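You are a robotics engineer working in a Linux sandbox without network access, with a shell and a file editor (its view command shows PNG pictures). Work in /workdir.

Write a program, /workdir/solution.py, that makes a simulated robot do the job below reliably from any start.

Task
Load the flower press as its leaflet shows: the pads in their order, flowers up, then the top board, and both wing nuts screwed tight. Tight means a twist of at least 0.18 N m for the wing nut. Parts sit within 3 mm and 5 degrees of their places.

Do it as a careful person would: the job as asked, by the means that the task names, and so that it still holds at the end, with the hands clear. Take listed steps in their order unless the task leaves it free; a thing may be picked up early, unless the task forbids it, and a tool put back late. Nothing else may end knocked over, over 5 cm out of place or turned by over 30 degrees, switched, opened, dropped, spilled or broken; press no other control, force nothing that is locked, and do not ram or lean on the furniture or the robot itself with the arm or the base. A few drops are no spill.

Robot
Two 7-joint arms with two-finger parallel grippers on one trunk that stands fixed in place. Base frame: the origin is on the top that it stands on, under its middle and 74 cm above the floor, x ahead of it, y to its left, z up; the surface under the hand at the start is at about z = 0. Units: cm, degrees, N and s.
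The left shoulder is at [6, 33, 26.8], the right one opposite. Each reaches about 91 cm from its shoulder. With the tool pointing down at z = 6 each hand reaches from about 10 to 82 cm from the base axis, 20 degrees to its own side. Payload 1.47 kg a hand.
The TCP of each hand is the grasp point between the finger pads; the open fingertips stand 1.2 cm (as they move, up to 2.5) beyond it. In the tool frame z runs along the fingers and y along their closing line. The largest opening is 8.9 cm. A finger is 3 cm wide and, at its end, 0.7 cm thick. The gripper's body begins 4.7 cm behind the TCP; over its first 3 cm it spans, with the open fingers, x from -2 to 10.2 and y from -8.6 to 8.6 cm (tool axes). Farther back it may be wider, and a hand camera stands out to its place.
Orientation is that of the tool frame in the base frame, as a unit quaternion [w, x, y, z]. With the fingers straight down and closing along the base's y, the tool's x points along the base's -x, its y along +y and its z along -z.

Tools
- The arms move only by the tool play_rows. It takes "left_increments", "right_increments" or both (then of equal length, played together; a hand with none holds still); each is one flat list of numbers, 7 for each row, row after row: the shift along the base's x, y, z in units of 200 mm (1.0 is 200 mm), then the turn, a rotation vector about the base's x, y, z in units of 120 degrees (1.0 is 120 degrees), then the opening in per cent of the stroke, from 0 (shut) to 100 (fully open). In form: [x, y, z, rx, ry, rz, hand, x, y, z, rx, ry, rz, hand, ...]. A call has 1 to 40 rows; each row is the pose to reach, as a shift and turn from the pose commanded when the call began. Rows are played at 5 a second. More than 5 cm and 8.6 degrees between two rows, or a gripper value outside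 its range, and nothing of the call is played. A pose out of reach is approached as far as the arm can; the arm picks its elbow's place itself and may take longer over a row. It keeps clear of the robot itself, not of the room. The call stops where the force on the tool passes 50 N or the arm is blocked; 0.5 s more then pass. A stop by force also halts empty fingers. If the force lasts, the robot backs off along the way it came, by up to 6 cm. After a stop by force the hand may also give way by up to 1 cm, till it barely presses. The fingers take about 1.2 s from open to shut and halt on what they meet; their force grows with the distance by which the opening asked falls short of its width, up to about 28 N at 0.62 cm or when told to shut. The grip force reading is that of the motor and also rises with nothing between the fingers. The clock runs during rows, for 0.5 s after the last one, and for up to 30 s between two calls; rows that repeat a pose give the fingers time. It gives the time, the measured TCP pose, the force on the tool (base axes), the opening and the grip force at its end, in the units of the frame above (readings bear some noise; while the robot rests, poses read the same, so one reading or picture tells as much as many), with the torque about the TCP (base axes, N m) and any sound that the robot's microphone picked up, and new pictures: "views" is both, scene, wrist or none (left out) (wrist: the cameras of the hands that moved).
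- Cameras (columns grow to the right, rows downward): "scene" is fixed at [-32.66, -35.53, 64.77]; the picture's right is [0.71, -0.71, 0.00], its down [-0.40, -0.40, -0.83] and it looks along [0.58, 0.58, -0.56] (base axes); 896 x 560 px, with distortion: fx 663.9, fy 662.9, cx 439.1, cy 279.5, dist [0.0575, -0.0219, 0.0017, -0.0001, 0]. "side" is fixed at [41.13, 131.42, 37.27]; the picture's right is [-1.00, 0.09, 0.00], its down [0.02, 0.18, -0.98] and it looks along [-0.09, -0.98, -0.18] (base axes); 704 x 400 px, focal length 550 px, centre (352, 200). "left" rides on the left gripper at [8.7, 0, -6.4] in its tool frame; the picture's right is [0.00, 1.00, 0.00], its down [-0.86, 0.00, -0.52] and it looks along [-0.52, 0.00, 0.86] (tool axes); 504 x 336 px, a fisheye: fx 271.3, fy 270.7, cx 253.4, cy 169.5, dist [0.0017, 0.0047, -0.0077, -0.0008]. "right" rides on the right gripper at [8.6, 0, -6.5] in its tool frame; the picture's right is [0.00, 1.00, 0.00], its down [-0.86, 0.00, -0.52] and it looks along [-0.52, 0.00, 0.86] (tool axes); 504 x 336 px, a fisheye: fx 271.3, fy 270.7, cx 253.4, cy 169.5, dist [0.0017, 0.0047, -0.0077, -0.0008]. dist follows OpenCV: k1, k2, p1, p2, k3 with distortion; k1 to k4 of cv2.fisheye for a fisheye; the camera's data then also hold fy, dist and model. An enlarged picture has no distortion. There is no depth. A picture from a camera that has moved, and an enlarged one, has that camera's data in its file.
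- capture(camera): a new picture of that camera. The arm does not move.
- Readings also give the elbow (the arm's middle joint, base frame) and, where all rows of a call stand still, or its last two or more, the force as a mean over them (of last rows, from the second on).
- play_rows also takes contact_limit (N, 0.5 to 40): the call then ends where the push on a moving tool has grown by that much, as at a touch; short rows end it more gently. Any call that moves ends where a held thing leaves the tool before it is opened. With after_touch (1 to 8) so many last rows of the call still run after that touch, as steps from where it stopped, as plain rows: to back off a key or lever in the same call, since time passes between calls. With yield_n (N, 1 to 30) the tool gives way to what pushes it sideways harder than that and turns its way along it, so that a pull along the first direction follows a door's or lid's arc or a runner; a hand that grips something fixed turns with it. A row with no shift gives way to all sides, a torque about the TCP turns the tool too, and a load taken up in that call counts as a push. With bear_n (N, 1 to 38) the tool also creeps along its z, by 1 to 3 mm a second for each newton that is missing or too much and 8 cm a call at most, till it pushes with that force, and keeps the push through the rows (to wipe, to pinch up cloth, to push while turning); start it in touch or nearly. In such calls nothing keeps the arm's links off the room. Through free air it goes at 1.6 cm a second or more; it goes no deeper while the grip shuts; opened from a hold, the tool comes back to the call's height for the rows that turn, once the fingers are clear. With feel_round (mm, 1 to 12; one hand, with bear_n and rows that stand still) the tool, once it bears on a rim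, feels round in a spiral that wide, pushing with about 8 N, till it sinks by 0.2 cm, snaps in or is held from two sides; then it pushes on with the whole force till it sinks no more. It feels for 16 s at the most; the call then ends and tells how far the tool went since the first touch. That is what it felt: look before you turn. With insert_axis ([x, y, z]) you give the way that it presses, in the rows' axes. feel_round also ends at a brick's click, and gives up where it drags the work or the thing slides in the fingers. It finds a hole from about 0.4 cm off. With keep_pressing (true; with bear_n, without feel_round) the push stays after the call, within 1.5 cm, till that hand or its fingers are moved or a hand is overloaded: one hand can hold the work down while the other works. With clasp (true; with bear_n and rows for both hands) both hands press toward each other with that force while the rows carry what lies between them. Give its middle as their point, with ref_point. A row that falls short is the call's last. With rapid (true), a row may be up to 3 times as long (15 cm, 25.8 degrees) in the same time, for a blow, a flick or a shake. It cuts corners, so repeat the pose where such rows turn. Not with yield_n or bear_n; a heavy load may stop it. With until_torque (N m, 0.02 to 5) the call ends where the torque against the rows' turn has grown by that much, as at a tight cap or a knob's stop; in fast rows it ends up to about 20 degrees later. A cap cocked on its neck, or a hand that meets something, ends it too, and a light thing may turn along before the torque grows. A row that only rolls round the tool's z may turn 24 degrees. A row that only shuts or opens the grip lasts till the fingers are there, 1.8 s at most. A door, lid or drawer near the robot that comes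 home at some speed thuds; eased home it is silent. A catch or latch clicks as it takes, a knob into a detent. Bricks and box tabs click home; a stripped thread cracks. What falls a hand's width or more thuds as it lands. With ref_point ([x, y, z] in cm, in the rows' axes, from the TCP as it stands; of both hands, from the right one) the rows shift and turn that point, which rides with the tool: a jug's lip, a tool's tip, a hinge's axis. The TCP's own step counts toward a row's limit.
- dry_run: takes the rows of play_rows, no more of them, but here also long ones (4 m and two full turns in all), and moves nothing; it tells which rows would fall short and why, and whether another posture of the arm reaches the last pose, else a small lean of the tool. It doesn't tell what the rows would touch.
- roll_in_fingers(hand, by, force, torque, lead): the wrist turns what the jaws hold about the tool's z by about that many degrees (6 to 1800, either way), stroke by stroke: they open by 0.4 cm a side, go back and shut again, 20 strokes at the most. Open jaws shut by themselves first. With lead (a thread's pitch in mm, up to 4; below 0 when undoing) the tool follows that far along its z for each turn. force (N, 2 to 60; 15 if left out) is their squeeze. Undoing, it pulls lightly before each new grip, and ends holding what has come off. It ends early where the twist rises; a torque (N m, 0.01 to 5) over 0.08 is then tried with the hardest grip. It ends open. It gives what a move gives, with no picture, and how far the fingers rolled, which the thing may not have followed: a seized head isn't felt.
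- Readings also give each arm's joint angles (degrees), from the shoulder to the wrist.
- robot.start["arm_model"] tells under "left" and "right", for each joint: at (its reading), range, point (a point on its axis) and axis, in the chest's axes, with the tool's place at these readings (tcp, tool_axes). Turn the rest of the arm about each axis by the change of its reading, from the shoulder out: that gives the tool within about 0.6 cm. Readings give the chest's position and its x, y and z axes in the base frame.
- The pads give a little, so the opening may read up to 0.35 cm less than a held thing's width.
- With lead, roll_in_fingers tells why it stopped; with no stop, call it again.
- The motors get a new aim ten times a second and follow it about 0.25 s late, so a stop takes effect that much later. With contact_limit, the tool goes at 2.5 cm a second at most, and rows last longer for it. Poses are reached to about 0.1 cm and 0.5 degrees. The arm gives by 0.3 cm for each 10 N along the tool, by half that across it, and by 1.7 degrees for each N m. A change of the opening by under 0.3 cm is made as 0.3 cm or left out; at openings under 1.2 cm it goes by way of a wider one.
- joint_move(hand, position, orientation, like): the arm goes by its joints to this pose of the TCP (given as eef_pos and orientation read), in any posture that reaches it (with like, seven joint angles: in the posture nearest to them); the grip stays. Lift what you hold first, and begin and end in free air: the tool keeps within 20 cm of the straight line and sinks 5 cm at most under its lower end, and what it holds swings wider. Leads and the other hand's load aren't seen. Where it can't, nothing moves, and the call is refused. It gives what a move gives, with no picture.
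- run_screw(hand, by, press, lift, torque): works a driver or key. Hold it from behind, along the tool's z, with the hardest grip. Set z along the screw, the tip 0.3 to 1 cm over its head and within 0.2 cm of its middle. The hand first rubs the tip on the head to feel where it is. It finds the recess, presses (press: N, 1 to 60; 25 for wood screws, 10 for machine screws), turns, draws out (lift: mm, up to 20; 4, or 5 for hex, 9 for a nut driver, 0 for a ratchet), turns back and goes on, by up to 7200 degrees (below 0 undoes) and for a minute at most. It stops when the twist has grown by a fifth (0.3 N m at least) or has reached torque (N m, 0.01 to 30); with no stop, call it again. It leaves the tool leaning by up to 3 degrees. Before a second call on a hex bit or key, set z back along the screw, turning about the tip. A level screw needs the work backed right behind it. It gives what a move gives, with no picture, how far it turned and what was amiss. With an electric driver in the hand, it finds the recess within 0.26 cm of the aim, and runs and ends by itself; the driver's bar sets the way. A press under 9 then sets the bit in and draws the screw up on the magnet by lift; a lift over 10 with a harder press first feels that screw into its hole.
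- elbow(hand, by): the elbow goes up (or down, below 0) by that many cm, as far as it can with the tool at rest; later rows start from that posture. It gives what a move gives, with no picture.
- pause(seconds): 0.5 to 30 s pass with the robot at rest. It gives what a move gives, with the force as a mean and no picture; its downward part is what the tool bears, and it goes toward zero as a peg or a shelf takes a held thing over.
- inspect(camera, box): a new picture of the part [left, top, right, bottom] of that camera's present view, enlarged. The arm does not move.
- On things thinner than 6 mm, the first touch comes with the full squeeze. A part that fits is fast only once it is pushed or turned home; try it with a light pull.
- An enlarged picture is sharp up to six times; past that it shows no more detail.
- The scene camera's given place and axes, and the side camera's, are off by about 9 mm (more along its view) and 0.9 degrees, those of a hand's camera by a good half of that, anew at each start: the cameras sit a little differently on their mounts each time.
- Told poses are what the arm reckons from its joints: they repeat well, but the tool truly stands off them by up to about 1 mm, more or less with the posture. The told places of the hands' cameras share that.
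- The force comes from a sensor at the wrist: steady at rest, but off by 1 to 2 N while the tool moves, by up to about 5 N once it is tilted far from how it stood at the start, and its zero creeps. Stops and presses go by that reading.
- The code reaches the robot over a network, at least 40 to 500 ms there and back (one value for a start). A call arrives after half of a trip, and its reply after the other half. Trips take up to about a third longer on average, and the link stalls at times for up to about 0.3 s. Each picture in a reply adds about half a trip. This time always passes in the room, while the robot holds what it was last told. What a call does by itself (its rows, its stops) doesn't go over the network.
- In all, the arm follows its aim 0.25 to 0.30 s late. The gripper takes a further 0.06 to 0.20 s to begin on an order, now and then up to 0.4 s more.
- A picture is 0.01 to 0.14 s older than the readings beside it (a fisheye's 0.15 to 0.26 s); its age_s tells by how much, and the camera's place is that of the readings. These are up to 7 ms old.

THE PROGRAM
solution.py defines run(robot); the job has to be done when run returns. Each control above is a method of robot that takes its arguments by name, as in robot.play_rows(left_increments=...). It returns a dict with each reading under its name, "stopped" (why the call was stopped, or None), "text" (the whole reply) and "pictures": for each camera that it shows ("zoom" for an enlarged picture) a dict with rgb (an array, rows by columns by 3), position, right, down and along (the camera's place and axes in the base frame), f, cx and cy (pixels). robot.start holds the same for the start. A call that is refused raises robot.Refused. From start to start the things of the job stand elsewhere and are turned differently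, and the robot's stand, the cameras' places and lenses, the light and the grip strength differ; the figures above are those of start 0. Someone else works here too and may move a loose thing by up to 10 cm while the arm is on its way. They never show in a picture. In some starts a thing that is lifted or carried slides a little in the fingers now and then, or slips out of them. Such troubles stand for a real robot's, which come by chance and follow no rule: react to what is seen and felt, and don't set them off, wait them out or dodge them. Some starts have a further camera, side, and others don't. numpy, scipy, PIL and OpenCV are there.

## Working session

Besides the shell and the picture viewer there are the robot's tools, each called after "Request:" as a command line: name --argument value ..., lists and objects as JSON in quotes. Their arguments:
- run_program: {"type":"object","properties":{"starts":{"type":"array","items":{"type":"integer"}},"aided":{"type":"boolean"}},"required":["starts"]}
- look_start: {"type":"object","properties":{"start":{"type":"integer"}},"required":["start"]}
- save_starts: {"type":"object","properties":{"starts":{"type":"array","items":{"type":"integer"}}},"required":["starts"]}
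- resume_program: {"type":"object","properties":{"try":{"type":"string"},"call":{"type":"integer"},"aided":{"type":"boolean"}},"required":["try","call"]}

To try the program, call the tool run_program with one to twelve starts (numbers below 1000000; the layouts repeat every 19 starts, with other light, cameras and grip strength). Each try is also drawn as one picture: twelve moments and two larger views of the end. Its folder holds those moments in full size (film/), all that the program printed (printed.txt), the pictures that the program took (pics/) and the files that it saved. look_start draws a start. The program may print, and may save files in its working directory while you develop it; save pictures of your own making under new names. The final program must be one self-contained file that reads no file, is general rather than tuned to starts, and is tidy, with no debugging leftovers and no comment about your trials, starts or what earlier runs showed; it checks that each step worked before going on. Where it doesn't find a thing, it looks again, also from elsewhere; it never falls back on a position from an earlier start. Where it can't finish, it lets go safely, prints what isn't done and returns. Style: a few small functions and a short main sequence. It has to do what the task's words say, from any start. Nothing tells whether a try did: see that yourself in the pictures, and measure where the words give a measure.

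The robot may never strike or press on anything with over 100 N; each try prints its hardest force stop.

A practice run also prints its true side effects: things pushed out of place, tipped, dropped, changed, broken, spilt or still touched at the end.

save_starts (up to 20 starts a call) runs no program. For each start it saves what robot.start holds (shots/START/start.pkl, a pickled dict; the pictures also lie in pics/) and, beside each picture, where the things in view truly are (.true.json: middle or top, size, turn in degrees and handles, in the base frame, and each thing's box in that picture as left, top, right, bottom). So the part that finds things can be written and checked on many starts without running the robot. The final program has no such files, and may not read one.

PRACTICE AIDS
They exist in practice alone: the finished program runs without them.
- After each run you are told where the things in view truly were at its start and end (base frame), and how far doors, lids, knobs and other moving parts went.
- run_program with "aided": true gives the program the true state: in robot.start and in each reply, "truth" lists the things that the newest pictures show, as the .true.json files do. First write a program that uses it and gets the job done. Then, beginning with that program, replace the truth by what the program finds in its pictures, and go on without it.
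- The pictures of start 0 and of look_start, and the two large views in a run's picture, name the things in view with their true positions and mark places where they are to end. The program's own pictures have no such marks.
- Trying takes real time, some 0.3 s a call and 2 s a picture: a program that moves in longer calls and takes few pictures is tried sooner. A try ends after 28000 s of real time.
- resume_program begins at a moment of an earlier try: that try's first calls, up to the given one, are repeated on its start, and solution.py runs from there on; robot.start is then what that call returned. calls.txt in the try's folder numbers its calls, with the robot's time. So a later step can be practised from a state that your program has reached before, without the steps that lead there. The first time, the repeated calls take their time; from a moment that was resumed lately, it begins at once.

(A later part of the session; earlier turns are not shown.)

```bash
cd /workdir && cut -c1-230 runs/008_start0/printed.txt | sed 's/stopped in row \([0-9]*\) (left hand): the torque grew by the amount asked; the commanded pose is[ n]*/TQ\1 /' | head -120
```

```text
push 0
   travel  dt 3.7 dq 143 err [ 0.01 -0.01 -0.02] [ 0.1 -0.2  0.2] qerr [-3. -0.  1.  0.  1. -0. -1.] sag 0.0 
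   travel  dt 2.3 dq 70 err [ 0.   -0.04  0.  ] [ 0.3 -0.  -0.2] qerr [-0. -0.  0. -0. -0. -0. -0.] sag 0.0 
   travel  dt 3.0 dq 92 err [-0.08  0.01 -0.01] [-0.1  0.1 -0.2] qerr [ 1. -0. -1.  0. -0.  0.  0.] sag 0.0 
   travel  dt 2.2 dq 47 err [-0.04 -0.12 -0.02] [ 0.1 -0.1 -0.4] qerr [-2. -0.  3.  0. -0. -0. -0.] sag 0.0 
   travel  dt 1.9 dq 35 err [-0.05 -0.03 -0.05] [ 0.2 -0.2  0. ] qerr [-2.  0.  2. -0.  0.  0.  0.] sag 0.1 
   travel  dt 3.5 dq 116 err [-0.03  0.   -0.05] [ 0.1 -0.  -0.1] qerr [ 0. -0. -0.  0. -0. -0.  0.] sag -0.0 
spot [ 26. -22.   0.]
   travel  dt 3.2 dq 100 err [0.01 0.05 0.02] [ 0.1  0.3 -0. ] qerr [-2.  0.  1. -0.  1.  0. -1.] sag 0.0 
   travel  dt 1.9 dq 31 err [-0.04  0.07 -0.06] [0.1 0.  0.1] qerr [-2.  0.  2.  0.  1.  0. -1.] sag 0.0 
grip t 29.6 p [18.3  11.41  7.75] yaw 0.1 z [-0.002  0.002 -1.   ] F [-0.1, 1.0, 0.3] M [-0.01, -0.02, 0.04] gap 0.78 27.4 J [58.0, -29.0, 2.8, 171.6, 2.4, 37.5, 58.7] 
{'name': 'press base', 'centre': [18.3, 18.9, 10.7], 'size': [18.0, 5.6, 8.0], 'yaw': -90.0, 'tilt': 0, 'foot_top_z': [6.7, 14.8]}
   travel  dt 2.7 dq 95 err [ 0.01  0.04 -0.1 ] [ 0.1 -0.2 -0.2] qerr [ 0. -0. -0.  0. -0. -0.  0.] sag 0.0 
{'name': 'press base', 'centre': [26.1, -21.6, 10.7], 'size': [18.0, 5.6, 8.0], 'yaw': -3.0, 'tilt': 1, 'foot_top_z': [6.5, 14.8]}
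{'name': 'press base', 'centre': [26.2, -21.6, 4.0], 'size': [18.0, 5.6, 8.0], 'yaw': -3.0, 'tilt': 0, 'foot_top_z': [0.0, 8.0]}
   travel  dt 3.3 dq 111 err [-0.04  0.02  0.  ] [ 0.   0.1 -0.2] qerr [ 0. -0. -0. -0.  0.  0. -0.] sag 0.0 
grip t 51.7 p [33.73  8.41  3.22] yaw -0.2 z [-0.002  0.002 -1.   ] F [0.2, 0.0, -0.1] M [-0.01, 0.03, -0.01] gap 5.59 27.2 J [41.1, 5.1, 0.4, 149.5, 0.0, 25.6, 41.4] 
   travel  dt 2.2 dq 67 err [-0.022 -0.003 -0.05 ] [ 0.2 -0.1 -0.2] qerr [ 0.  0. -0. -0.  0.  0. -0.] sag 0.0 
   travel  dt 3.1 dq 92 err [-0.03  0.03  0.  ] [ 0.1 -0.1 -0.1] qerr [ 0. -0. -0.  0. -0. -0.  0.] sag 0.0 
put t 63.6 p [ 26.22 -21.66   4.03] yaw -3.1 z [ 0.002  0.002 -1.   ] F [0.1, -0.1, 0.2] M [0.0, 0.05, 0.02] gap 5.59 28.1 J [69.6, 35.2, 0.2, 100.4, -0.4, 44.5, 66.9] STOP
     ["stopped in row 15 (left hand): the force on the tool changed by as much as was asked; the commanded pose now lies on the row's line, as far along as the tool got"]
{'name': 'buttercup pad', 'centre': [26.2, -21.6, 2.1], 'size': [18.0, 5.6, 0.9], 'yaw': -3.0, 'tilt': 0, 'foot_top_z': [1.6, 2.5]}
   travel  dt 2.7 dq 74 err [-0.07  0.06 -0.03] [-0.2 -0.1 -0.1] qerr [ 0. -0. -0.  0. -0. -0. -0.] sag 0.0 
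grip t 76.2 p [33.66 35.39  3.18] yaw 0.1 z [-0.002 -0.002 -1.   ] F [0.3, 0.1, 0.0] M [-0.01, -0.05, 0.0] gap 5.59 27.7 J [-4.5, -10.2, -0.5, 167.8, 0.0, 22.6, -4.9] 
   travel  dt 2.4 dq 72 err [-0.062 -0.053 -0.05 ] [ 0.   0.2 -0.3] qerr [ 0.  0. -0.  0.  0. -0. -0.] sag 0.0 
   travel  dt 3.0 dq 92 err [ 0.    0.01 -0.01] [ 0.   0.1 -0.2] qerr [-0.  0.  0. -0.  0.  0. -0.] sag 0.0 
put t 88.1 p [ 26.21 -21.63   4.88] yaw -3.3 z [-0.002  0.    -1.   ] F [-0.2, 0.0, 0.5] M [0.0, -0.05, 0.02] gap 5.59 27.2 J [69.2, 34.2, 0.5, 100.4, -0.3, 45.4, 66.6] STOP
     ["stopped in row 14 (left hand): the force on the tool changed by as much as was asked; the commanded pose now lies on the row's line, as far along as the tool got"]
{'name': 'cornflower pad', 'centre': [26.3, -21.6, 3.0], 'size': [18.0, 5.6, 0.9], 'yaw': -3.0, 'tilt': 0, 'foot_top_z': [2.5, 3.4]}
   travel  dt 2.5 dq 59 err [ 0.02  0.04 -0.04] [ 0.   0.1 -0.3] qerr [ 0.  0. -0.  0. -0. -0. -0.] sag 0.0 
grip t 100.5 p [33.66 17.39  3.23] yaw 0.2 z [ 0.    -0.002 -1.   ] F [0.3, 0.0, 0.0] M [0.01, 0.05, 0.0] gap 5.59 27.2 J [29.3, -3.2, 0.1, 160.1, 0.2, 23.1, 29.4] 
   travel  dt 2.0 dq 55 err [-0.042 -0.043  0.04 ] [-0.  -0.2 -0.2] qerr [ 1. -0. -1. -0.  0. -0. -0.] sag 0.0 
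   travel  dt 3.1 dq 92 err [ 0.01 -0.02  0.03] [-0.  -0.1 -0.1] qerr [-1. -0.  1. -0. -1.  0.  0.] sag 0.0 
put t 111.5 p [ 26.2  -21.69   5.82] yaw -3.2 z [ 0. -0. -1.] F [0.0, 0.3, 0.2] M [-0.05, -0.04, 0.0] gap 5.59 27.5 J [68.6, 33.3, 1.3, 100.2, -1.0, 46.5, 67.2] STOP
     ["stopped in row 12 (left hand): the force on the tool changed by as much as was asked; the commanded pose now lies on the row's line, as far along as the tool got"]
{'name': 'dog rose pad', 'centre': [26.2, -21.7, 3.9], 'size': [18.0, 5.6, 0.9], 'yaw': -3.0, 'tilt': 0, 'foot_top_z': [3.4, 4.3]}
   travel  dt 3.3 dq 65 err [ 0.04 -0.06 -0.02] [ 0.  -0.1  0.1] qerr [-1.  0.  1.  0.  1. -0. -0.] sag 0.0 
grip t 124.7 p [33.75 26.36  3.22] yaw 0.1 z [ 0.002  0.    -1.   ] F [0.0, 0.1, 1.0] M [-0.02, 0.14, -0.03] gap 5.59 27.4 J [12.6, -8.9, 1.0, 166.4, 0.4, 22.4, 13.2] 
   travel  dt 2.8 dq 55 err [ 0.058  0.057 -0.03 ] [-0.2  0.   0.1] qerr [-0. -0.  0.  0.  0. -0. -0.] sag 0.0 
   travel  dt 3.8 dq 92 err [-0.02 -0.01 -0.03] [0. 0. 0.] qerr [-0.  0.  0. -0. -0.  0.  0.] sag 0.0 
put t 137.0 p [ 26.17 -21.62   6.73] yaw -3.0 z [ 0. -0. -1.] F [0.3, 0.2, 0.7] M [-0.05, 0.02, 0.01] gap 5.59 27.5 J [69.2, 32.3, 0.6, 100.1, -0.4, 47.6, 67.0] STOP
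     ["stopped in row 10 (left hand): the force on the tool changed by as much as was asked; the commanded pose now lies on the row's line, as far along as the tool got"]
{'name': 'plain pad', 'centre': [26.1, -21.6, 4.8], 'size': [18.0, 5.6, 0.9], 'yaw': -3.0, 'tilt': 0, 'foot_top_z': [4.3, 5.2]}
   travel  dt 3.2 dq 97 err [0.032 0.055 0.046] [-0.1 -0.1  0.1] qerr [-2. -0.  2.  0. -1. -0.  1.] sag 0.0 
grip t 150.0 p [38.32 -7.85  2.96] yaw -83.9 z [-0.006  0.068 -0.998] F [0.0, -0.2, 0.2] M [0.04, 0.02, 0.01] gap 5.59 27.8 J [50.0, 28.5, 2.5, 113.1, -5.0, 41.8, -27.9] 
   travel  dt 1.3 dq 19 err [-0.022 -0.003 -0.06 ] [-0.  -0.2  0.1] qerr [-0.  0.  0.  0. -0. -0.  0.] sag 0.0 
   travel  dt 3.1 dq 92 err [0.03 0.04 0.04] [ 0.1 -0.1  0. ] qerr [ 0. -0.  0. -0. -0.  0.  0.] sag 0.0 
put t 160.5 p [ 26.3  -21.69   7.56] yaw -3.2 z [ 0.     0.002 -1.   ] F [0.3, 1.1, 0.8] M [-0.02, 0.07, -0.04] gap 5.59 27.4 J [69.4, 31.7, 0.3, 99.4, -0.3, 49.0, 66.7] STOP
     ["stopped in row 8 (left hand): the force on the tool changed by as much as was asked; the commanded pose now lies on the row's line, as far along as the tool got"]
{'name': 'top board', 'centre': [26.1, -21.6, 5.8], 'size': [18.0, 5.6, 1.2], 'yaw': -3.0, 'tilt': 0, 'foot_top_z': [5.2, 6.4]}
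   travel  dt 4.1 dq 143 err [-0.04 -0.02  0.05] [ 0.  -0.1 -0. ] qerr [-7. -0.  7. -0. -1.  0.  1.] sag 0.0 
nut t 175.8 p [ 14.59 -11.57   2.74] yaw -155.0 z [ 0.  0. -1.] F [0.2, 0.1, 0.2] M [-0.04, 0.01, -0.01] gap 1.81 28.3 J [76.6, 17.7, 2.4, 132.2, -1.6, 30.2, -74.8] 
   travel  dt 4.0 dq 159 err [ 0.    -0.007 -0.03 ] [-0.   0.2 -0.2] qerr [ 0.  0. -0. -0.  0.  0. -0.] sag 0.0 
touch 188.9 [33.65, -21.98, 9.85] yaw 19.8 F [0.1, 0.6, 0.5] M [-0.06, 0.02, -0.01] 1.81 stopped in row 25 (left hand): the force on the tool changed by as much as was asked; the  [([33.6, -22.0, 8.2], 20.0, 0)]
first 191.5 [33.62, -21.99, 9.83] yaw -160.4 F [-1.1, 1.6, 3.2] M [0.05, 0.02, 0.03] 1.81  [([33.6, -22.0, 8.2], -160.0, 0)]
roll0 197.1 [33.71, -22.01, 9.66] yaw -8.6 F [0.1, 0.0, 0.4] M [-0.01, 0.0, 0.01] 1.81 TQ3 [([33.6, -22.0, 8.1], 172.0, 0)]
roll4 228.2 [33.76, -22.04, 9.55] yaw -9.4 F [0.5, 1.2, 0.0] M [0.0, 0.01, 0.0] 1.81 TQ3 [([33.7, -22.0, 7.9], 170.0, 0)]
roll8 261.4 [33.78, -22.05, 9.32] yaw -160.1 F [0.2, -0.1, -0.1] M [-0.02, 0.0, 0.02] 1.81  [([33.8, -22.1, 7.6], 19.0, 0)]
roll10 277.1 [33.8, -22.05, 9.16] yaw -148.8 F [0.1, -0.1, 0.2] M [-0.02, 0.03, -0.05] 1.81 TQ8 [([33.8, -22.1, 7.5], 30.0, 0)]
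socket 286.0 [33.8, -22.03, 10.34] yaw 39.3 F [0.3, 0.6, 0.2] M [-0.08, 0.04, 0.0] 1.0  [([33.8, -22.1, 7.5], 30.0, 0)]
on boss 288.2 [33.82, -22.07, 9.99] yaw 39.3 F [0.2, 0.0, 0.7] M [-0.01, 0.03, 0.0] 1.0 stopped in row 8 (left hand): the force on the tool changed by as much as was asked; the c [([33.8, -22.1, 7.5], 30.0, 0)]
tq 0.08 291.9 [33.79, -22.06, 10.02] yaw 15.9 F [0.0, 0.2, 0.0] M [-0.04, 0.0, 0.03] 1.04 TQ14 [([33.8, -22.1, 7.5], 29.0, 0)]
   back 293.0 [33.77, -22.07, 10.0] yaw 21.9 F [0.4, 0.2, -0.2] M [-0.02, 0.06, 0.0] 1.0  [([33.8, -22.1, 7.5], 29.0, 0)]
tq 0.12 295.8 [33.79, -22.06, 10.01] yaw 9.8 F [0.3, -0.1, 0.2] M [0.01, 0.04, 0.08] 1.11 TQ7 [([33.8, -22.1, 7.5], 24.0, 0)]
   back 296.9 [33.79, -22.06, 10.0] yaw 15.6 F [-0.1, 0.1, 0.0] M [-0.01, -0.02, 0.0] 1.0  [([33.8, -22.1, 7.5], 24.0, 0)]
tq 0.16 299.4 [33.76, -22.09, 9.99] yaw 4.8 F [0.0, -0.2, 0.2] M [-0.06, 0.01, 0.05] 0.78 TQ7 [([33.7, -22.1, 7.5], 12.0, 0)]
   back 300.5 [33.79, -22.08, 9.98] yaw 10.6 F [0.7, 0.3, 0.2] M [-0.04, 0.09, 0.0] 0.7  [([33.7, -22.1, 7.5], 12.0, 0)]
tq 0.20 312.5 [33.78, -22.05, 10.01] yaw -49.0 F [-1.0, 0.7, -0.1] M [-0.05, 0.04, 0.12] 0.78  [([33.7, -22.0, 7.5], -41.0, 0)]
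   travel  dt 2.8 dq 60 err [0.01 0.05 0.02] [-0.1 -0.2  0. ] qerr [-11.  -0.  11.   0.   1.  -0.  -1.] sag 0.0 
nut t 327.7 p [22.12 -3.14  3.54] yaw 18.9 z [ 0.004  0.001 -1.   ] F [0.5, 0.2, 0.0] M [-0.01, 0.07, 0.0] gap 1.81 27.5 J [54.3, 8.3, 11.3, 144.4, -4.0, 27.5, 87.9] 
   travel  dt 2.2 dq 21 err [-0.037  0.041 -0.03 ] [-0.2 -0.   0.1] qerr [-3. -0.  3.  0. -1. -0.  1.] sag -0.0 
touch 339.5 [27.43, -11.79, 9.85] yaw 20.1 F [-0.6, 1.1, 2.1] M [0.03, 0.0, 0.0] 1.81  [([35.1, -24.5, 7.5], -42.0, 0), ([27.4, -11.8, 8.2], 21.0, 0)]
first 342.1 [27.44, -11.8, 9.78] yaw -160.2 F [0.1, 1.6, 2.8] M [0.03, 0.06, 0.02] 1.81  [([35.1, -24.5, 7.5], -42.0, 0), ([27.4, -11.8, 8.2], -160.0, 0)]
roll0 349.3 [27.44, -11.81, 9.7] yaw -127.8 F [0.1, 0.4, 0.1] M [-0.04, 0.05, -0.02] 1.81 TQ8 [([35.1, -24.5, 7.5], -42.0, 0), ([27.4, -11.8, 8
roll4 381.4 [27.45, -11.8, 9.49] yaw -160.4 F [0.5, 0.2, 0.1] M [0.0, -0.02, -0.01] 1.81  [([35.0, -24.5, 7.5], -42.0, 0), ([27.4, -11.8, 7.8], 20.0, 0)]
roll8 411.8 [27.4, -11.82, 9.21] yaw -160.5 F [0.6, 0.3, 0.1] M [-0.01, 0.04, -0.01] 1.81  [([35.0, -24.5, 7.5], -42.0, 0), ([27.4, -11.8, 7.6], 19.0, 0)]
roll10 427.1 [27.4, -11.8, 9.19] yaw -137.8 F [0.5, 0.0, 0.6] M [0.02, 0.04, -0.03] 1.81 TQ8 [([35.0, -24.5, 7.5], -42.0, 0), ([27.4, -11.8, 7.
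socket 436.2 [27.43, -11.8, 10.27] yaw 50.7 F [0.2, 0.0, -0.2] M [0.0, 0.02, 0.0] 1.0  [([35.0, -24.5, 7.5], -42.0, 0), ([27.4, -11.8, 7.5], 42.0, 0)]
on boss 437.9 [27.45, -11.83, 10.03] yaw 50.7 F [0.2, 0.1, 0.8] M [0.0, 0.03, 0.01] 1.0 stopped in row 5 (left hand): the force on the tool changed by as much as was asked; the c [([35.0, -24.5, 7.5], -42.0, 0), ([27.4, -11.8, 7.5
tq 0.08 446.6 [27.4, -11.83, 10.03] yaw -9.2 F [-0.1, -1.5, 0.5] M [-0.07, 0.06, 0.02] 1.04  [([36.1, -23.8, 7.5], -33.0, 0), ([27.3, -11.9, 7.5], 2.0, 0)]
```

View /workdir/runs/008_start0/film.png

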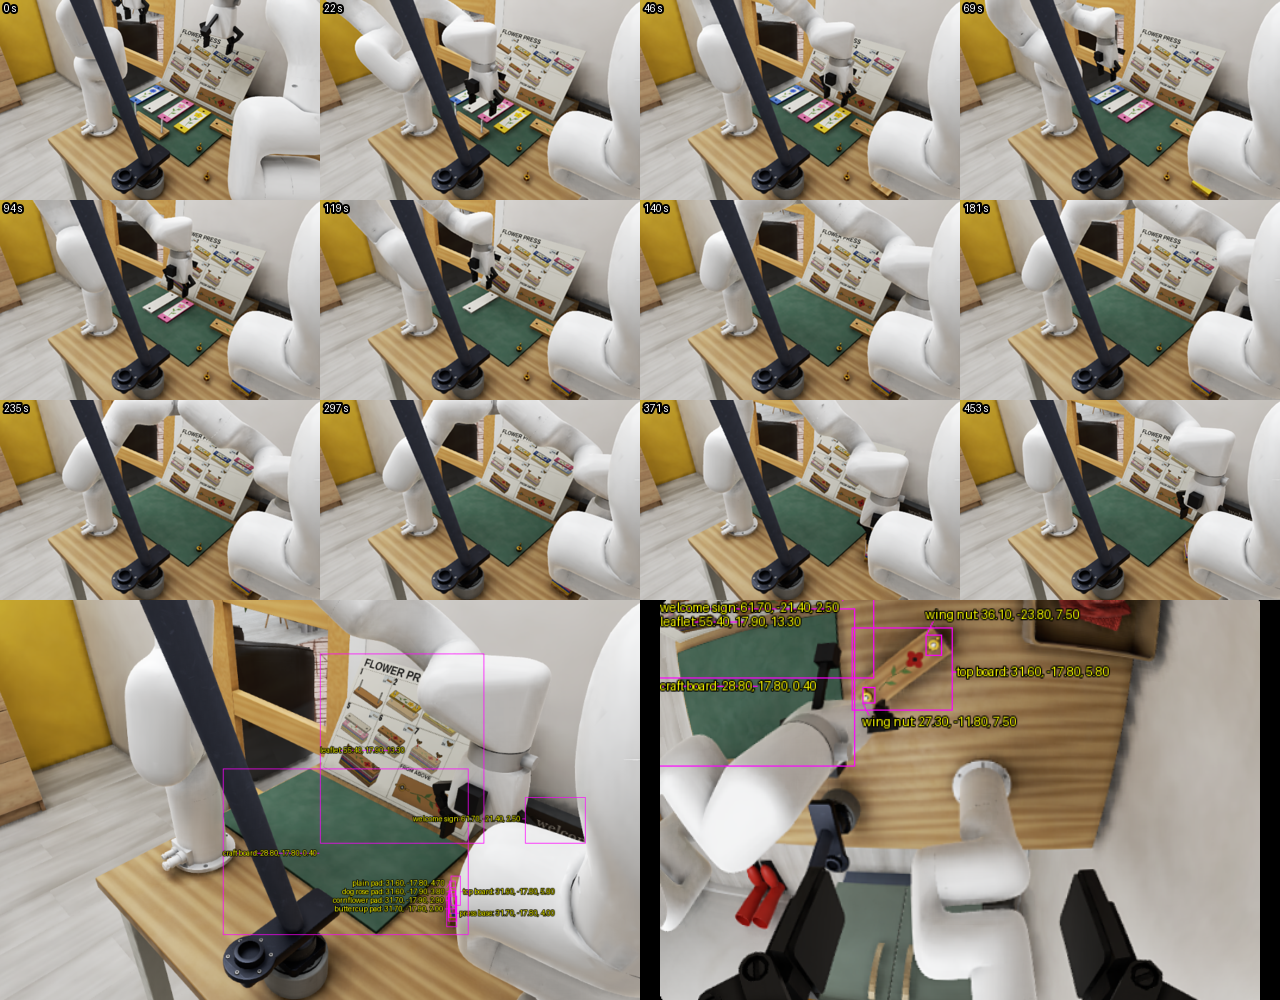

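```bash
cd /workdir && for s in 18 4 13 9; do echo == $s; grep -v "^   back\|^tq\|^roll" runs/008_start$s/printed.txt | grep -v "travel.*sag [-0-9.]* $" | cut -c1-210 | grep -v "stopped in row .*force on the tool changed" | head -42; done
```

```text
== 18
push 15
spot [ 22. -19.   0.]
grip t 32.3 p [21.64 14.96  7.79] yaw 1.9 z [ 0.002  0.    -1.   ] F [-0.4, 1.2, 0.1] M [0.01, -0.02, -0.01] gap 0.76 20.9 J [47.8, -32.2, 1.8, 173.6, 1.4, 38.6, 50.3] 
{'name': 'press base', 'centre': [21.4, 22.3, 10.7], 'size': [18.0, 5.6, 8.0], 'yaw': -89.0, 'tilt': 1, 'foot_top_z': [6.6, 14.8]}
{'name': 'press base', 'centre': [22.2, -18.0, 10.4], 'size': [18.0, 5.6, 8.0], 'yaw': -9.0, 'tilt': 1, 'foot_top_z': [6.3, 14.6]}
{'name': 'press base', 'centre': [22.3, -18.0, 4.0], 'size': [18.0, 5.6, 8.0], 'yaw': -9.0, 'tilt': 0, 'foot_top_z': [0.0, 8.0]}
grip t 54.8 p [37.1  12.42  3.19] yaw 1.8 z [-0.002 -0.004 -1.   ] F [0.3, 0.2, 0.3] M [-0.05, -0.03, 0.01] gap 5.6 20.8 J [33.4, 5.4, 0.0, 149.2, 0.6, 25.4, 34.6] 
put t 67.2 p [ 22.33 -18.04   4.01] yaw -9.2 z [-0.    -0.002 -1.   ] F [0.0, 0.1, 0.3] M [-0.03, 0.09, 0.03] gap 5.6 21.2 J [71.6, 27.7, 0.6, 113.1, -0.4, 39.1, 63.3] STOP
{'name': 'buttercup pad', 'centre': [22.4, -18.0, 2.1], 'size': [18.0, 5.6, 0.9], 'yaw': -9.0, 'tilt': 0, 'foot_top_z': [1.6, 2.5]}
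grip t 81.9 p [36.18 39.38  3.17] yaw 1.8 z [ 0.002  0.002 -1.   ] F [-0.2, 0.1, 0.0] M [0.0, -0.03, 0.0] gap 5.6 20.5 J [-11.1, -4.7, -0.9, 162.0, -0.4, 22.5, -9.7] 
put t 94.4 p [ 22.32 -18.02   4.84] yaw -9.1 z [-0.002  0.    -1.   ] F [0.1, 0.1, 0.1] M [0.01, -0.02, 0.0] gap 5.6 20.3 J [72.2, 26.8, 0.0, 112.8, 0.1, 40.5, 63.0] STOP
{'name': 'cornflower pad', 'centre': [22.4, -18.0, 3.0], 'size': [18.0, 5.6, 0.9], 'yaw': -9.0, 'tilt': 0, 'foot_top_z': [2.5, 3.4]}
grip t 108.4 p [36.74 21.42  3.19] yaw 2.1 z [ 0.  0. -1.] F [0.0, 0.0, -0.1] M [0.0, 0.0, 0.0] gap 5.6 20.7 J [19.9, -1.4, 0.8, 158.0, 0.0, 23.4, 22.6] 
   travel  dt 0.8 dq 52 err [13.678 34.502 -0.3  ] [  0.    0.  101.1] qerr [-50. -30.   1.  33.   0.  -3.  52.] sag 0.0 stopped (left hand): the held thing left the tool; the commanded pose is now the measured
put t 119.4 p [ 22.33 -18.03   5.86] yaw -9.1 z [-0.004  0.    -1.   ] F [-0.1, 0.3, 0.6] M [0.0, 0.0, 0.0] gap 0.0 15.3 J [70.5, 25.7, 1.9, 112.6, -1.0, 41.9, 63.8] STOP
{'name': 'dog rose pad', 'centre': [36.9, 21.5, 1.3], 'size': [18.0, 5.6, 0.9], 'yaw': 2.0, 'tilt': 0, 'foot_top_z': [0.8, 1.7]}
grip t 134.7 p [36.51 30.41  3.2 ] yaw 1.9 z [ 0.002  0.004 -1.   ] F [0.2, 0.1, -0.4] M [-0.02, 0.02, -0.01] gap 5.6 21.0 J [4.7, -5.2, 0.3, 162.4, -0.5, 22.8, 7.3] 
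put t 146.0 p [ 22.28 -17.97   6.18] yaw -9.1 z [-0.004  0.    -1.   ] F [0.0, 0.3, -0.1] M [-0.04, 0.01, 0.0] gap 0.0 16.5 J [71.8, 25.2, 0.4, 112.6, 0.0, 42.3, 63.1] 
{'name': 'plain pad', 'centre': [36.7, 30.3, 1.3], 'size': [18.0, 5.6, 0.9], 'yaw': 1.0, 'tilt': 0, 'foot_top_z': [0.8, 1.7]}
grip t 160.6 p [35.94 -5.09  2.81] yaw -123.1 z [ 0.028  0.045 -0.999] F [0.2, -0.1, -0.2] M [0.0, 0.0, 0.0] gap 5.6 20.3 J [51.0, 22.2, 1.7, 124.3, -6.1, 34.6, -65.5] 
   travel  dt 2.7 dq 92 err [0.29 1.53 0.67] [ -0.3   0.  -29.1] qerr [ -2.  -3.   1.   3.  -0.  -0. -30.] sag 0.0 stopped (left hand): the held thing left the tool; the commanded pose is now the measured one
put t 170.4 p [ 22.62 -16.49   7.75] yaw -37.9 z [-0.002 -0.006 -1.   ] F [0.2, 0.1, -0.1] M [-0.01, 0.03, 0.01] gap 0.0 11.6 J [70.0, 21.3, 1.4, 115.8, -0.5, 42.7, 33.8] 
{'name': 'top board', 'centre': [23.0, -12.0, 3.5], 'size': [18.0, 5.6, 1.2], 'yaw': -67.0, 'tilt': 8, 'foot_top_z': [1.6, 5.4]}
nut t 184.0 p [20.35 -8.59  5.92] yaw -102.3 z [ 0.008 -0.022 -1.   ] F [0.0, 0.3, -0.2] M [-0.04, -0.01, 0.01] gap 0.0 16.9 J [68.0, 10.5, 2.9, 136.0, -1.0, 32.3, -30.7] 
feel t 212.8 p [ 29.99 -19.41  10.55] yaw 20.2 z [ 0.002 -0.002 -1.   ] F [1.4, 2.1, 4.5] M [0.03, -0.05, 0.0] gap 0.0 17.2 J [65.9, 27.8, -0.6, 100.3, 0.2, 51.8, 85.5] 
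     ['the left tool went since the first touch: [0.27, -0.23, 0.1]']
felt 212.8 [29.99, -19.41, 10.55] yaw 20.2 F [1.4, 2.1, 4.5] M [0.03, -0.05, 0.0] 0.0  [([22.4, -18.2, 4.1], -9.0, 3)]
first 215.4 [29.75, -19.5, 10.46] yaw -160.3 F [-0.1, -0.4, 0.8] M [-0.01, 0.0, 0.0] 0.0  []
not on
== 4
push 30
spot [ 28. -10.   0.]
grip t 28.7 p [18.54 10.35  7.71] yaw -1.9 z [-0.004  0.002 -1.   ] F [-0.3, 1.4, -0.1] M [0.02, 0.01, 0.0] gap 0.76 27.5 J [60.9, -26.1, 0.2, 169.8, 0.3, 36.5, 58.9] 
{'name': 'press base', 'centre': [18.8, 17.7, 10.6], 'size': [18.0, 5.6, 8.0], 'yaw': -91.0, 'tilt': 7, 'foot_top_z': [6.2, 15.0]}
{'name': 'press base', 'centre': [27.8, -9.5, 10.5], 'size': [18.0, 5.6, 8.0], 'yaw': -175.0, 'tilt': 7, 'foot_top_z': [6.0, 15.0]}
{'name': 'press base', 'centre': [27.8, -9.6, 4.0], 'size': [18.0, 5.6, 8.0], 'yaw': -176.0, 'tilt': 0, 'foot_top_z': [0.0, 8.0]}
grip t 48.9 p [38.23 19.13  3.21] yaw -0.2 z [-0.002  0.002 -1.   ] F [-0.1, -0.3, 0.1] M [0.05, -0.01, 0.0] gap 5.6 27.5 J [22.7, 2.1, 0.6, 153.4, -0.3, 24.6, 23.4] 
put t 59.9 p [27.84 -9.64  4.01] yaw 3.8 z [-0.002 -0.    -1.   ] F [-0.2, 0.5, 1.7] M [-0.02, 0.11, -0.04] gap 5.6 27.6 J [62.7, 19.4, 0.2, 126.4, 0.1, 34.2, 66.6] STOP
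{'name': 'buttercup pad', 'centre': [27.8, -9.6, 2.1], 'size': [18.0, 5.6, 0.9], 'yaw': 4.0, 'tilt': 0, 'foot_top_z': [1.6, 2.5]}
grip t 72.0 p [37.96 46.11  3.23] yaw 0.1 z [-0.002 -0.002 -1.   ] F [-0.3, -0.2, 0.4] M [0.06, -0.12, 0.0] gap 5.6 27.5 J [-22.1, 1.3, -0.3, 154.5, 0.2, 24.3, -22.4] 
put t 83.3 p [27.82 -9.67  4.92] yaw 3.9 z [ 0.    -0.002 -1.   ] F [-0.3, -0.1, 0.7] M [0.02, 0.04, -0.01] gap 5.6 27.6 J [60.3, 18.1, 2.6, 126.4, -1.4, 35.4, 67.7] STOP
{'name': 'cornflower pad', 'centre': [27.8, -9.7, 3.0], 'size': [18.0, 5.6, 0.9], 'yaw': 4.0, 'tilt': 0, 'foot_top_z': [2.5, 3.4]}
grip t 95.0 p [38.17 28.1   3.16] yaw -0.1 z [-0.    -0.002 -1.   ] F [-0.7, -0.2, 1.0] M [0.01, -0.13, 0.01] gap 5.6 27.4 J [8.7, -1.9, -0.1, 158.6, 0.4, 23.3, 8.3] 
put t 105.6 p [27.82 -9.64  6.18] yaw 4.1 z [ 0.002  0.    -1.   ] F [-0.2, -0.1, 1.0] M [0.01, 0.08, -0.01] gap 5.6 27.5 J [62.1, 16.5, 0.8, 126.2, -0.5, 37.3, 67.4] STOP
{'name': 'dog rose pad', 'centre': [27.8, -9.6, 3.9], 'size': [18.0, 5.6, 0.9], 'yaw': 4.0, 'tilt': 0, 'foot_top_z': [3.4, 4.3]}
grip t 117.3 p [38.09 37.11  3.23] yaw 0.0 z [ 0.  0. -1.] F [0.1, -0.2, 0.3] M [0.05, -0.03, 0.01] gap 5.6 28.0 J [-6.5, -2.3, -0.8, 158.9, -0.2, 23.4, -7.2] 
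put t 129.4 p [27.77 -9.6   6.81] yaw 4.0 z [-0.002  0.002 -1.   ] F [-0.2, 0.0, 1.0] M [0.06, -0.03, 0.0] gap 0.0 22.7 J [61.8, 15.7, 1.1, 126.0, -0.3, 38.4, 67.1] STOP
{'name': 'plain pad', 'centre': [38.1, 37.1, 1.3], 'size': [18.0, 5.6, 0.9], 'yaw': 0.0, 'tilt': 0, 'foot_top_z': [0.8, 1.7]}
grip t 140.7 p [38.3  10.08  3.13] yaw 0.0 z [ 0.    -0.002 -1.   ] F [0.2, -0.4, 0.3] M [0.09, 0.1, -0.02] gap 5.6 27.9 J [33.5, 8.8, 1.8, 144.6, -0.5, 26.6, 35.7] 
put t 150.8 p [27.81 -9.57  7.08] yaw 3.9 z [ 0.    -0.002 -1.   ] F [-0.1, -0.2, -0.7] M [0.04, -0.02, 0.0] gap 5.6 26.6 J [58.5, 15.3, 4.5, 126.1, -1.9, 38.6, 68.1] 
{'name': 'top board', 'centre': [27.8, -9.6, 4.9], 'size': [18.0, 5.6, 1.2], 'yaw': 4.0, 'tilt': 0, 'foot_top_z': [4.3, 5.5]}
nut t 162.4 p [25.01  6.55  3.59] yaw 0.0 z [ 0.    -0.002 -1.   ] F [0.3, -0.5, 0.4] M [0.1, 0.04, 0.01] gap 1.8 27.4 J [51.7, -2.8, 2.7, 158.5, 0.5, 24.2, 53.9] 
first 176.4 [20.4, -10.12, 9.9] yaw -160.2 F [2.3, 1.7, 3.0] M [0.07, 0.04, 0.02] 1.8  [([20.3, -10.2, 8.2], -161.0, 0)]
socket 268.6 [20.39, -10.04, 10.28] yaw 43.7 F [0.2, -0.2, 0.0] M [0.03, 0.03, 0.01] 1.04 stopped in row 3 (left hand): the held thing left the tool; the commanded pose is now the  [([20.3, -10.1, 7.5], 44.0, 0
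bear 272.7 [20.34, -10.23, 10.06] yaw 43.5 F [-5.3, 11.1, 28.7] M [0.41, 0.29, 0.03] 0.85  [([20.3, -10.3, 7.5], 44.0, 1)]
nut t 320.9 p [25.3   0.09  2.77] yaw -107.8 z [ 0.     0.003 -1.   ] F [0.0, -0.1, -0.1] M [0.03, 0.0, 0.01] gap 1.8 28.3 J [57.3, 7.5, 2.2, 147.4, -0.9, 25.1, -47.5] 
feel t 349.1 p [ 34.31 -18.23   9.81] yaw 20.9 z [ 0.  0. -1.] F [0.3, 3.5, 4.8] M [0.17, 0.06, -0.03] gap 1.8 28.4 J [61.5, 30.0, -0.5, 98.1, 0.3, 51.9, 81.8] 
     ['the left tool went since the first touch: [0.35, -0.02, -0.09]']
felt 349.1 [34.31, -18.23, 9.81] yaw 20.9 F [0.3, 3.5, 4.8] M [0.17, 0.06, -0.03] 1.8  [([19.7, -15.2, 7.5], 3.0, 0), ([34.2, -18.3, 8.2], 19.0, 0)]
first 351.6 [34.21, -18.3, 9.74] yaw -159.9 F [-1.1, 2.2, 3.6] M [0.01, -0.02, 0.04] 1.8  [([19.7, -15.1, 7.5], 3.0, 0), ([34.2, -18.3, 8.2], -161.0, 0)]
socket 443.0 [34.18, -18.34, 10.3] yaw 58.0 F [0.4, -0.1, 0.2] M [0.01, 0.05, 0.0] 1.08  [([19.8, -14.5, 7.5], 0.0, 0), ([34.1, -18.3, 7.5], 55.0, 0)]
bear 447.8 [34.31, -18.48, 10.09] yaw 57.6 F [-6.1, 12.6, 30.7] M [0.47, 0.35, -0.08] 0.85  [([27.2, -16.3, 4.2], 163.0, 1), ([20.1, -14.2, 7.8], -2.0, 1), ([34.3, -18.5, 7.5], 55.0, 1)]
== 13
push 0
spot [ 23. -20.   0.]
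grip t 27.1 p [21.33  7.11  7.84] yaw 15.1 z [ 0.  0. -1.] F [0.0, 1.6, 0.0] M [-0.02, 0.0, 0.0] gap 0.75 28.1 J [56.0, -16.5, 3.7, 162.0, 1.9, 34.5, 73.0] 
{'name': 'press base', 'centre': [19.4, 14.2, 10.6], 'size': [18.0, 5.6, 8.0], 'yaw': -75.0, 'tilt': 1, 'foot_top_z': [6.5, 14.7]}
{'name': 'press base', 'centre': [23.1, -19.8, 10.7], 'size': [18.0, 5.6, 8.0], 'yaw': -2.0, 'tilt': 1, 'foot_top_z': [6.6, 14.8]}
{'name': 'press base', 'centre': [23.1, -19.7, 4.0], 'size': [18.0, 5.6, 8.0], 'yaw': -2.0, 'tilt': 0, 'foot_top_z': [0.0, 8.0]}
grip t 47.3 p [38.73 13.43  3.16] yaw 0.1 z [-0.002 -0.    -1.   ] F [0.0, 0.1, 0.1] M [-0.02, 0.0, 0.0] gap 5.59 27.7 J [35.6, 6.8, -4.6, 147.4, 1.3, 26.0, 30.0] 
put t 57.8 p [ 23.15 -19.78   3.95] yaw -2.2 z [-0.002  0.002 -1.   ] F [0.0, 0.5, 1.3] M [-0.02, -0.04, -0.02] gap 5.59 27.6 J [73.2, 30.8, -1.3, 107.9, 1.1, 41.4, 69.1] STOP
{'name': 'buttercup pad', 'centre': [23.1, -19.8, 2.1], 'size': [18.0, 5.6, 0.9], 'yaw': -2.0, 'tilt': 0, 'foot_top_z': [1.6, 2.5]}
grip t 70.7 p [38.71 40.42  3.21] yaw -0.1 z [-0.002 -0.002 -1.   ] F [0.1, 0.3, 0.1] M [0.0, -0.03, 0.02] gap 5.59 27.8 J [-11.7, -0.3, -1.1, 156.5, 0.2, 23.9, -13.0] 
put t 83.3 p [ 23.18 -19.77   4.91] yaw -1.8 z [ 0.     0.002 -1.   ] F [-0.2, 0.5, 0.5] M [-0.04, -0.07, 0.03] gap 5.59 28.1 J [72.5, 29.7, -0.6, 107.8, 0.4, 42.5, 69.9] STOP
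{'name': 'cornflower pad', 'centre': [23.2, -19.8, 3.0], 'size': [18.0, 5.6, 0.9], 'yaw': -2.0, 'tilt': 0, 'foot_top_z': [2.5, 3.4]}
grip t 95.7 p [38.69 22.38  3.21] yaw -0.2 z [-0.004 -0.002 -1.   ] F [-0.7, 0.0, 2.1] M [0.05, 0.2, 0.03] gap 5.59 27.8 J [16.8, 1.1, 1.1, 154.8, 0.3, 24.3, 17.4] 
put t 107.2 p [ 23.12 -19.76   5.81] yaw -2.1 z [-0.002  0.    -1.   ] F [0.0, 0.5, 1.2] M [-0.06, 0.05, 0.0] gap 5.59 27.4 J [73.0, 28.7, -1.0, 107.7, 0.8, 43.6, 69.3] STOP
{'name': 'dog rose pad', 'centre': [23.1, -19.7, 3.9], 'size': [18.0, 5.6, 0.9], 'yaw': -2.0, 'tilt': 0, 'foot_top_z': [3.4, 4.3]}
grip t 118.2 p [38.68 31.4   3.19] yaw 0.1 z [ 0.002 -0.002 -1.   ] F [-0.3, 0.1, 0.2] M [0.0, -0.06, 0.0] gap 5.59 27.6 J [3.0, -1.6, -0.2, 158.3, 0.1, 23.3, 2.8] 
put t 129.4 p [ 23.13 -19.73   6.7 ] yaw -2.1 z [ 0. -0. -1.] F [0.0, 0.0, 0.7] M [-0.04, 0.03, 0.02] gap 5.59 28.2 J [73.3, 27.7, -1.4, 107.7, 1.0, 44.6, 69.3] STOP
{'name': 'plain pad', 'centre': [23.1, -19.7, 4.8], 'size': [18.0, 5.6, 0.9], 'yaw': -2.0, 'tilt': 0, 'foot_top_z': [4.3, 5.2]}
grip t 141.0 p [38.69  4.41  3.13] yaw -0.1 z [-0.    -0.002 -1.   ] F [0.4, 0.0, 0.4] M [-0.05, -0.04, -0.01] gap 5.59 27.5 J [43.0, 14.3, -1.8, 136.5, 1.0, 29.1, 40.4] 
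put t 150.3 p [ 23.1  -19.77   7.49] yaw -2.2 z [ 0. -0. -1.] F [0.1, -0.1, 0.8] M [-0.04, -0.01, -0.01] gap 5.59 27.1 J [73.5, 26.9, -1.6, 107.4, 1.1, 45.7, 69.0] STOP
{'name': 'top board', 'centre': [23.1, -19.7, 5.8], 'size': [18.0, 5.6, 1.2], 'yaw': -2.0, 'tilt': 0, 'foot_top_z': [5.2, 6.4]}
nut t 162.2 p [27.08 11.45  3.59] yaw -78.8 z [-0.002  0.004 -1.   ] F [-0.1, 0.2, 0.2] M [-0.01, -0.02, 0.01] gap 1.79 27.9 J [44.8, -6.7, 0.9, 163.0, 0.3, 24.0, -33.4] 
first 175.9 [30.63, -19.93, 9.82] yaw -160.0 F [-0.7, 0.8, 2.7] M [0.0, -0.02, 0.02] 1.79  [([30.6, -20.0, 8.2], -160.0, 0)]
socket 262.0 [30.56, -19.98, 10.33] yaw 36.5 F [-0.2, 0.1, 0.2] M [-0.01, -0.03, 0.0] 0.99  [([30.6, -20.0, 7.5], 29.0, 0)]
nut t 307.0 p [ 34.57 -10.99   6.1 ] yaw -61.2 z [-0.005 -0.025 -1.   ] F [-0.8, 0.1, 5.5] M [-0.01, 0.03, -0.01] gap 3.28 18.1 J [55.5, 23.1, 1.2, 116.6, 0.7, 39.3, -5.2] 
touch 317.0 [31.3, -7.92, 9.73] yaw 19.9 F [-0.2, 0.4, 0.5] M [-0.05, -0.03, -0.01] 3.28  [([30.5, -22.8, 7.5], -75.0, 0)]
first 319.6 [31.34, -7.89, 8.93] yaw -160.0 F [0.1, 1.9, 4.3] M [-0.05, -0.09, 0.04] 3.28  [([30.5, -22.8, 7.5], -75.0, 0)]
socket 329.5 [31.32, -7.91, 10.3] yaw 16.9 F [-0.3, 0.5, 0.4] M [-0.07, -0.04, -0.01] 0.99  [([30.5, -22.7, 7.5], -75.0, 0)]
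on boss 331.9 [31.31, -7.93, 9.48] yaw 16.9 F [-0.3, 0.6, 0.7] M [-0.08, -0.05, -0.01] 0.99  [([30.5, -22.7, 7.5], -75.0, 0)]
== 9
push 15
spot [ 23. -16.   0.]
grip t 30.7 p [21.55 16.88  7.81] yaw 1.8 z [-0.256 -0.006 -0.967] F [-0.5, 0.9, 0.6] M [0.04, -0.04, -0.01] gap 0.76 27.6 J [36.1, -24.7, 2.5, 166.8, 13.7, 50.2, 30.2] 
{'name': 'press base', 'centre': [21.3, 24.2, 10.7], 'size': [18.0, 5.6, 8.0], 'yaw': -88.0, 'tilt': 1, 'foot_top_z': [6.6, 14.8]}
{'name': 'press base', 'centre': [23.1, -15.5, 10.8], 'size': [18.0, 5.6, 8.0], 'yaw': -4.0, 'tilt': 0, 'foot_top_z': [6.7, 14.9]}
{'name': 'press base', 'centre': [23.2, -15.4, 4.0], 'size': [18.0, 5.6, 8.0], 'yaw': -5.0, 'tilt': 0, 'foot_top_z': [0.0, 8.0]}
grip t 53.0 p [37.04 14.33  3.2 ] yaw 1.9 z [ 0.002  0.    -1.   ] F [0.2, 0.3, 0.4] M [-0.03, 0.04, 0.0] gap 5.6 27.5 J [32.5, 3.8, -1.4, 151.4, 0.0, 24.8, 33.1] 
put t 65.3 p [ 23.22 -15.47   3.99] yaw -5.0 z [-0.002  0.    -1.   ] F [-0.2, 0.5, 0.6] M [-0.05, -0.04, 0.01] gap 5.6 27.1 J [70.8, 24.6, -0.4, 118.2, 0.4, 37.2, 65.0] STOP
{'name': 'buttercup pad', 'centre': [23.2, -15.5, 2.1], 'size': [18.0, 5.6, 0.9], 'yaw': -5.0, 'tilt': 0, 'foot_top_z': [1.6, 2.5]}
grip t 78.9 p [36.21 41.32  3.19] yaw 2.1 z [-0.     0.002 -1.   ] F [-0.1, 0.2, 0.4] M [-0.03, 0.01, -0.01] gap 5.6 27.5 J [-14.7, -3.9, -0.7, 161.0, -0.4, 22.9, -12.9] 
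put t 91.4 p [ 23.22 -15.45   4.87] yaw -5.3 z [ 0.     0.002 -1.   ] F [0.1, -0.2, 0.7] M [0.02, -0.02, -0.01] gap 5.6 27.5 J [71.2, 23.5, -0.7, 118.1, 0.3, 38.6, 65.0] STOP
{'name': 'cornflower pad', 'centre': [23.1, -15.4, 3.0], 'size': [18.0, 5.6, 0.9], 'yaw': -6.0, 'tilt': 0, 'foot_top_z': [2.5, 3.4]}
grip t 105.9 p [36.68 23.35  3.22] yaw 2.1 z [-0.002 -0.    -1.   ] F [0.1, -0.2, 0.4] M [0.04, 0.02, 0.01] gap 5.6 28.0 J [17.9, -2.5, -0.4, 159.3, 0.0, 23.3, 19.5] 
put t 117.2 p [ 23.19 -15.39   5.78] yaw -5.2 z [-0.002  0.    -1.   ] F [0.1, -0.4, 0.6] M [0.06, 0.02, -0.01] gap 5.6 27.2 J [70.7, 22.3, -0.3, 118.1, 0.4, 39.7, 65.0] STOP
{'name': 'dog rose pad', 'centre': [23.2, -15.4, 3.9], 'size': [18.0, 5.6, 0.9], 'yaw': -5.0, 'tilt': 0, 'foot_top_z': [3.4, 4.3]}
grip t 130.5 p [36.41 32.27  3.17] yaw 1.9 z [ 0.002  0.    -1.   ] F [0.0, -0.1, 1.2] M [0.05, 0.2, 0.01] gap 5.6 27.3 J [1.2, -5.4, 0.1, 162.8, -0.1, 22.6, 3.4] 
put t 142.0 p [ 23.19 -15.4    6.66] yaw -4.8 z [ 0.002  0.002 -1.   ] F [0.1, 0.4, 1.3] M [0.0, 0.02, 0.0] gap 5.6 27.6 J [69.1, 21.3, 1.5, 117.8, -1.0, 40.9, 66.4] STOP
{'name': 'plain pad', 'centre': [23.2, -15.4, 4.8], 'size': [18.0, 5.6, 0.9], 'yaw': -5.0, 'tilt': 0, 'foot_top_z': [4.3, 5.2]}
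grip t 154.5 p [37.13 -2.06  2.9 ] yaw 59.0 z [ 0.035  0.059 -0.998] F [0.2, -0.5, 0.2] M [0.06, 0.03, 0.01] gap 5.6 28.2 J [49.5, 20.1, 0.0, 127.6, -6.9, 33.8, 114.3] 
put t 166.8 p [ 23.28 -15.42   7.57] yaw -5.3 z [ 0.006 -0.004 -1.   ] F [-0.2, 0.3, 1.0] M [-0.06, 0.05, -0.04] gap 5.6 27.9 J [70.4, 20.1, 0.1, 118.0, -0.4, 41.6, 65.6] STOP
{'name': 'top board', 'centre': [23.2, -15.4, 5.8], 'size': [18.0, 5.6, 1.2], 'yaw': -5.0, 'tilt': 0, 'foot_top_z': [5.2, 6.4]}
nut t 180.1 p [21.31  7.71  3.58] yaw 29.2 z [-0.002  0.001 -1.   ] F [0.0, -0.1, 0.2] M [0.0, 0.02, 0.02] gap 1.8 27.6 J [55.5, -7.9, 3.7, 164.2, 1.4, 23.8, 87.0] 
feel t 193.1 p [ 30.62 -16.04   9.9 ] yaw 20.1 z [ 0.002  0.002 -1.   ] F [-0.2, -0.2, 0.9] M [-0.01, 0.01, 0.01] gap 1.8 26.9 J [62.1, 23.6, 1.3, 108.0, -0.8, 48.5, 84.0] STOP
     ['the left tool went since the first touch: [0.03, 0.07, -0.74]', 'stopped in row 5 (left hand): it sank and bears again, or is held from two sides; the commanded pose is now the measured one']
felt 193.1 [30.62, -16.04, 9.9] yaw 20.1 F [-0.2, -0.2, 0.9] M [-0.01, 0.01, 0.01] 1.8 stopped in row 5 (left hand): it sank and bears again, or is held from two sides; the comm [([30.7, -16.0, 8.2], 20.0, 0)]
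first 195.8 [30.65, -16.03, 9.85] yaw -160.0 F [-0.7, 0.3, 3.1] M [0.09, 0.03, 0.04] 1.8  [([30.7, -16.0, 8.2], -160.0, 0)]
socket 267.3 [30.62, -16.03, 9.29] yaw 149.4 F [0.8, 1.2, 0.8] M [0.08, 0.01, -0.01] 1.76  [([30.7, -16.1, 7.7], -23.0, 0)]
bear 271.5 [30.75, -16.1, 8.91] yaw 149.4 F [-3.5, 4.1, 14.0] M [0.16, 0.1, -0.03] 1.72  [([30.7, -16.1, 7.7], -16.0, 0)]
nut t 318.9 p [21.4  -5.43  8.83] yaw -107.2 z [-0.011 -0.006 -1.   ] F [-0.4, 1.6, 2.2] M [-0.05, 0.08, -0.06] gap 0.36 25.2 J [69.3, 2.8, -1.4, 139.4, 1.1, 37.8, -40.2] 
     ['stops so far: 1, the hardest at 63 N']
touch 331.9 [9.95, 1.84, 9.75] yaw 20.0 F [-0.1, 0.5, -2.9] M [0.12, 0.08, 0.0] 0.36  [([12.1, -4.3, 4.6], 82.0, 4), ([12.8, 2.9, 8.6], 19.0, 4)]
first 334.8 [9.92, 1.81, 9.14] yaw -154.8 F [0.1, -0.1, 0.1] M [0.02, 0.02, 0.01] 0.0 stopped in row 8 (left hand): the held thing left the tool; the commanded pose is now the  [([8.7, -1.3, 7.7], -86.0, 0)]
socket 463.1 [9.92, 1.79, 10.29] yaw 33.5 F [0.4, 0.1, 0.2] M [0.0, 0.08, 0.0] 1.04  [([9.8, -2.6, 7.6], -170.0, 0)]
on boss 465.7 [9.91, 1.78, 9.47] yaw 33.5 F [0.0, 0.2, 0.4] M [-0.02, 0.03, 0.0] 1.04  [([9.8, -2.6, 7.6], -170.0, 0)]
bear 469.0 [10.01, 1.43, 8.55] yaw 33.7 F [0.8, 1.2, 14.1] M [-0.09, 0.15, -0.02] 0.8  [([4.3, -7.5, 4.2], 44.0, 4), ([9.5, -2.2, 7.8], -169.0, 4)]
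```

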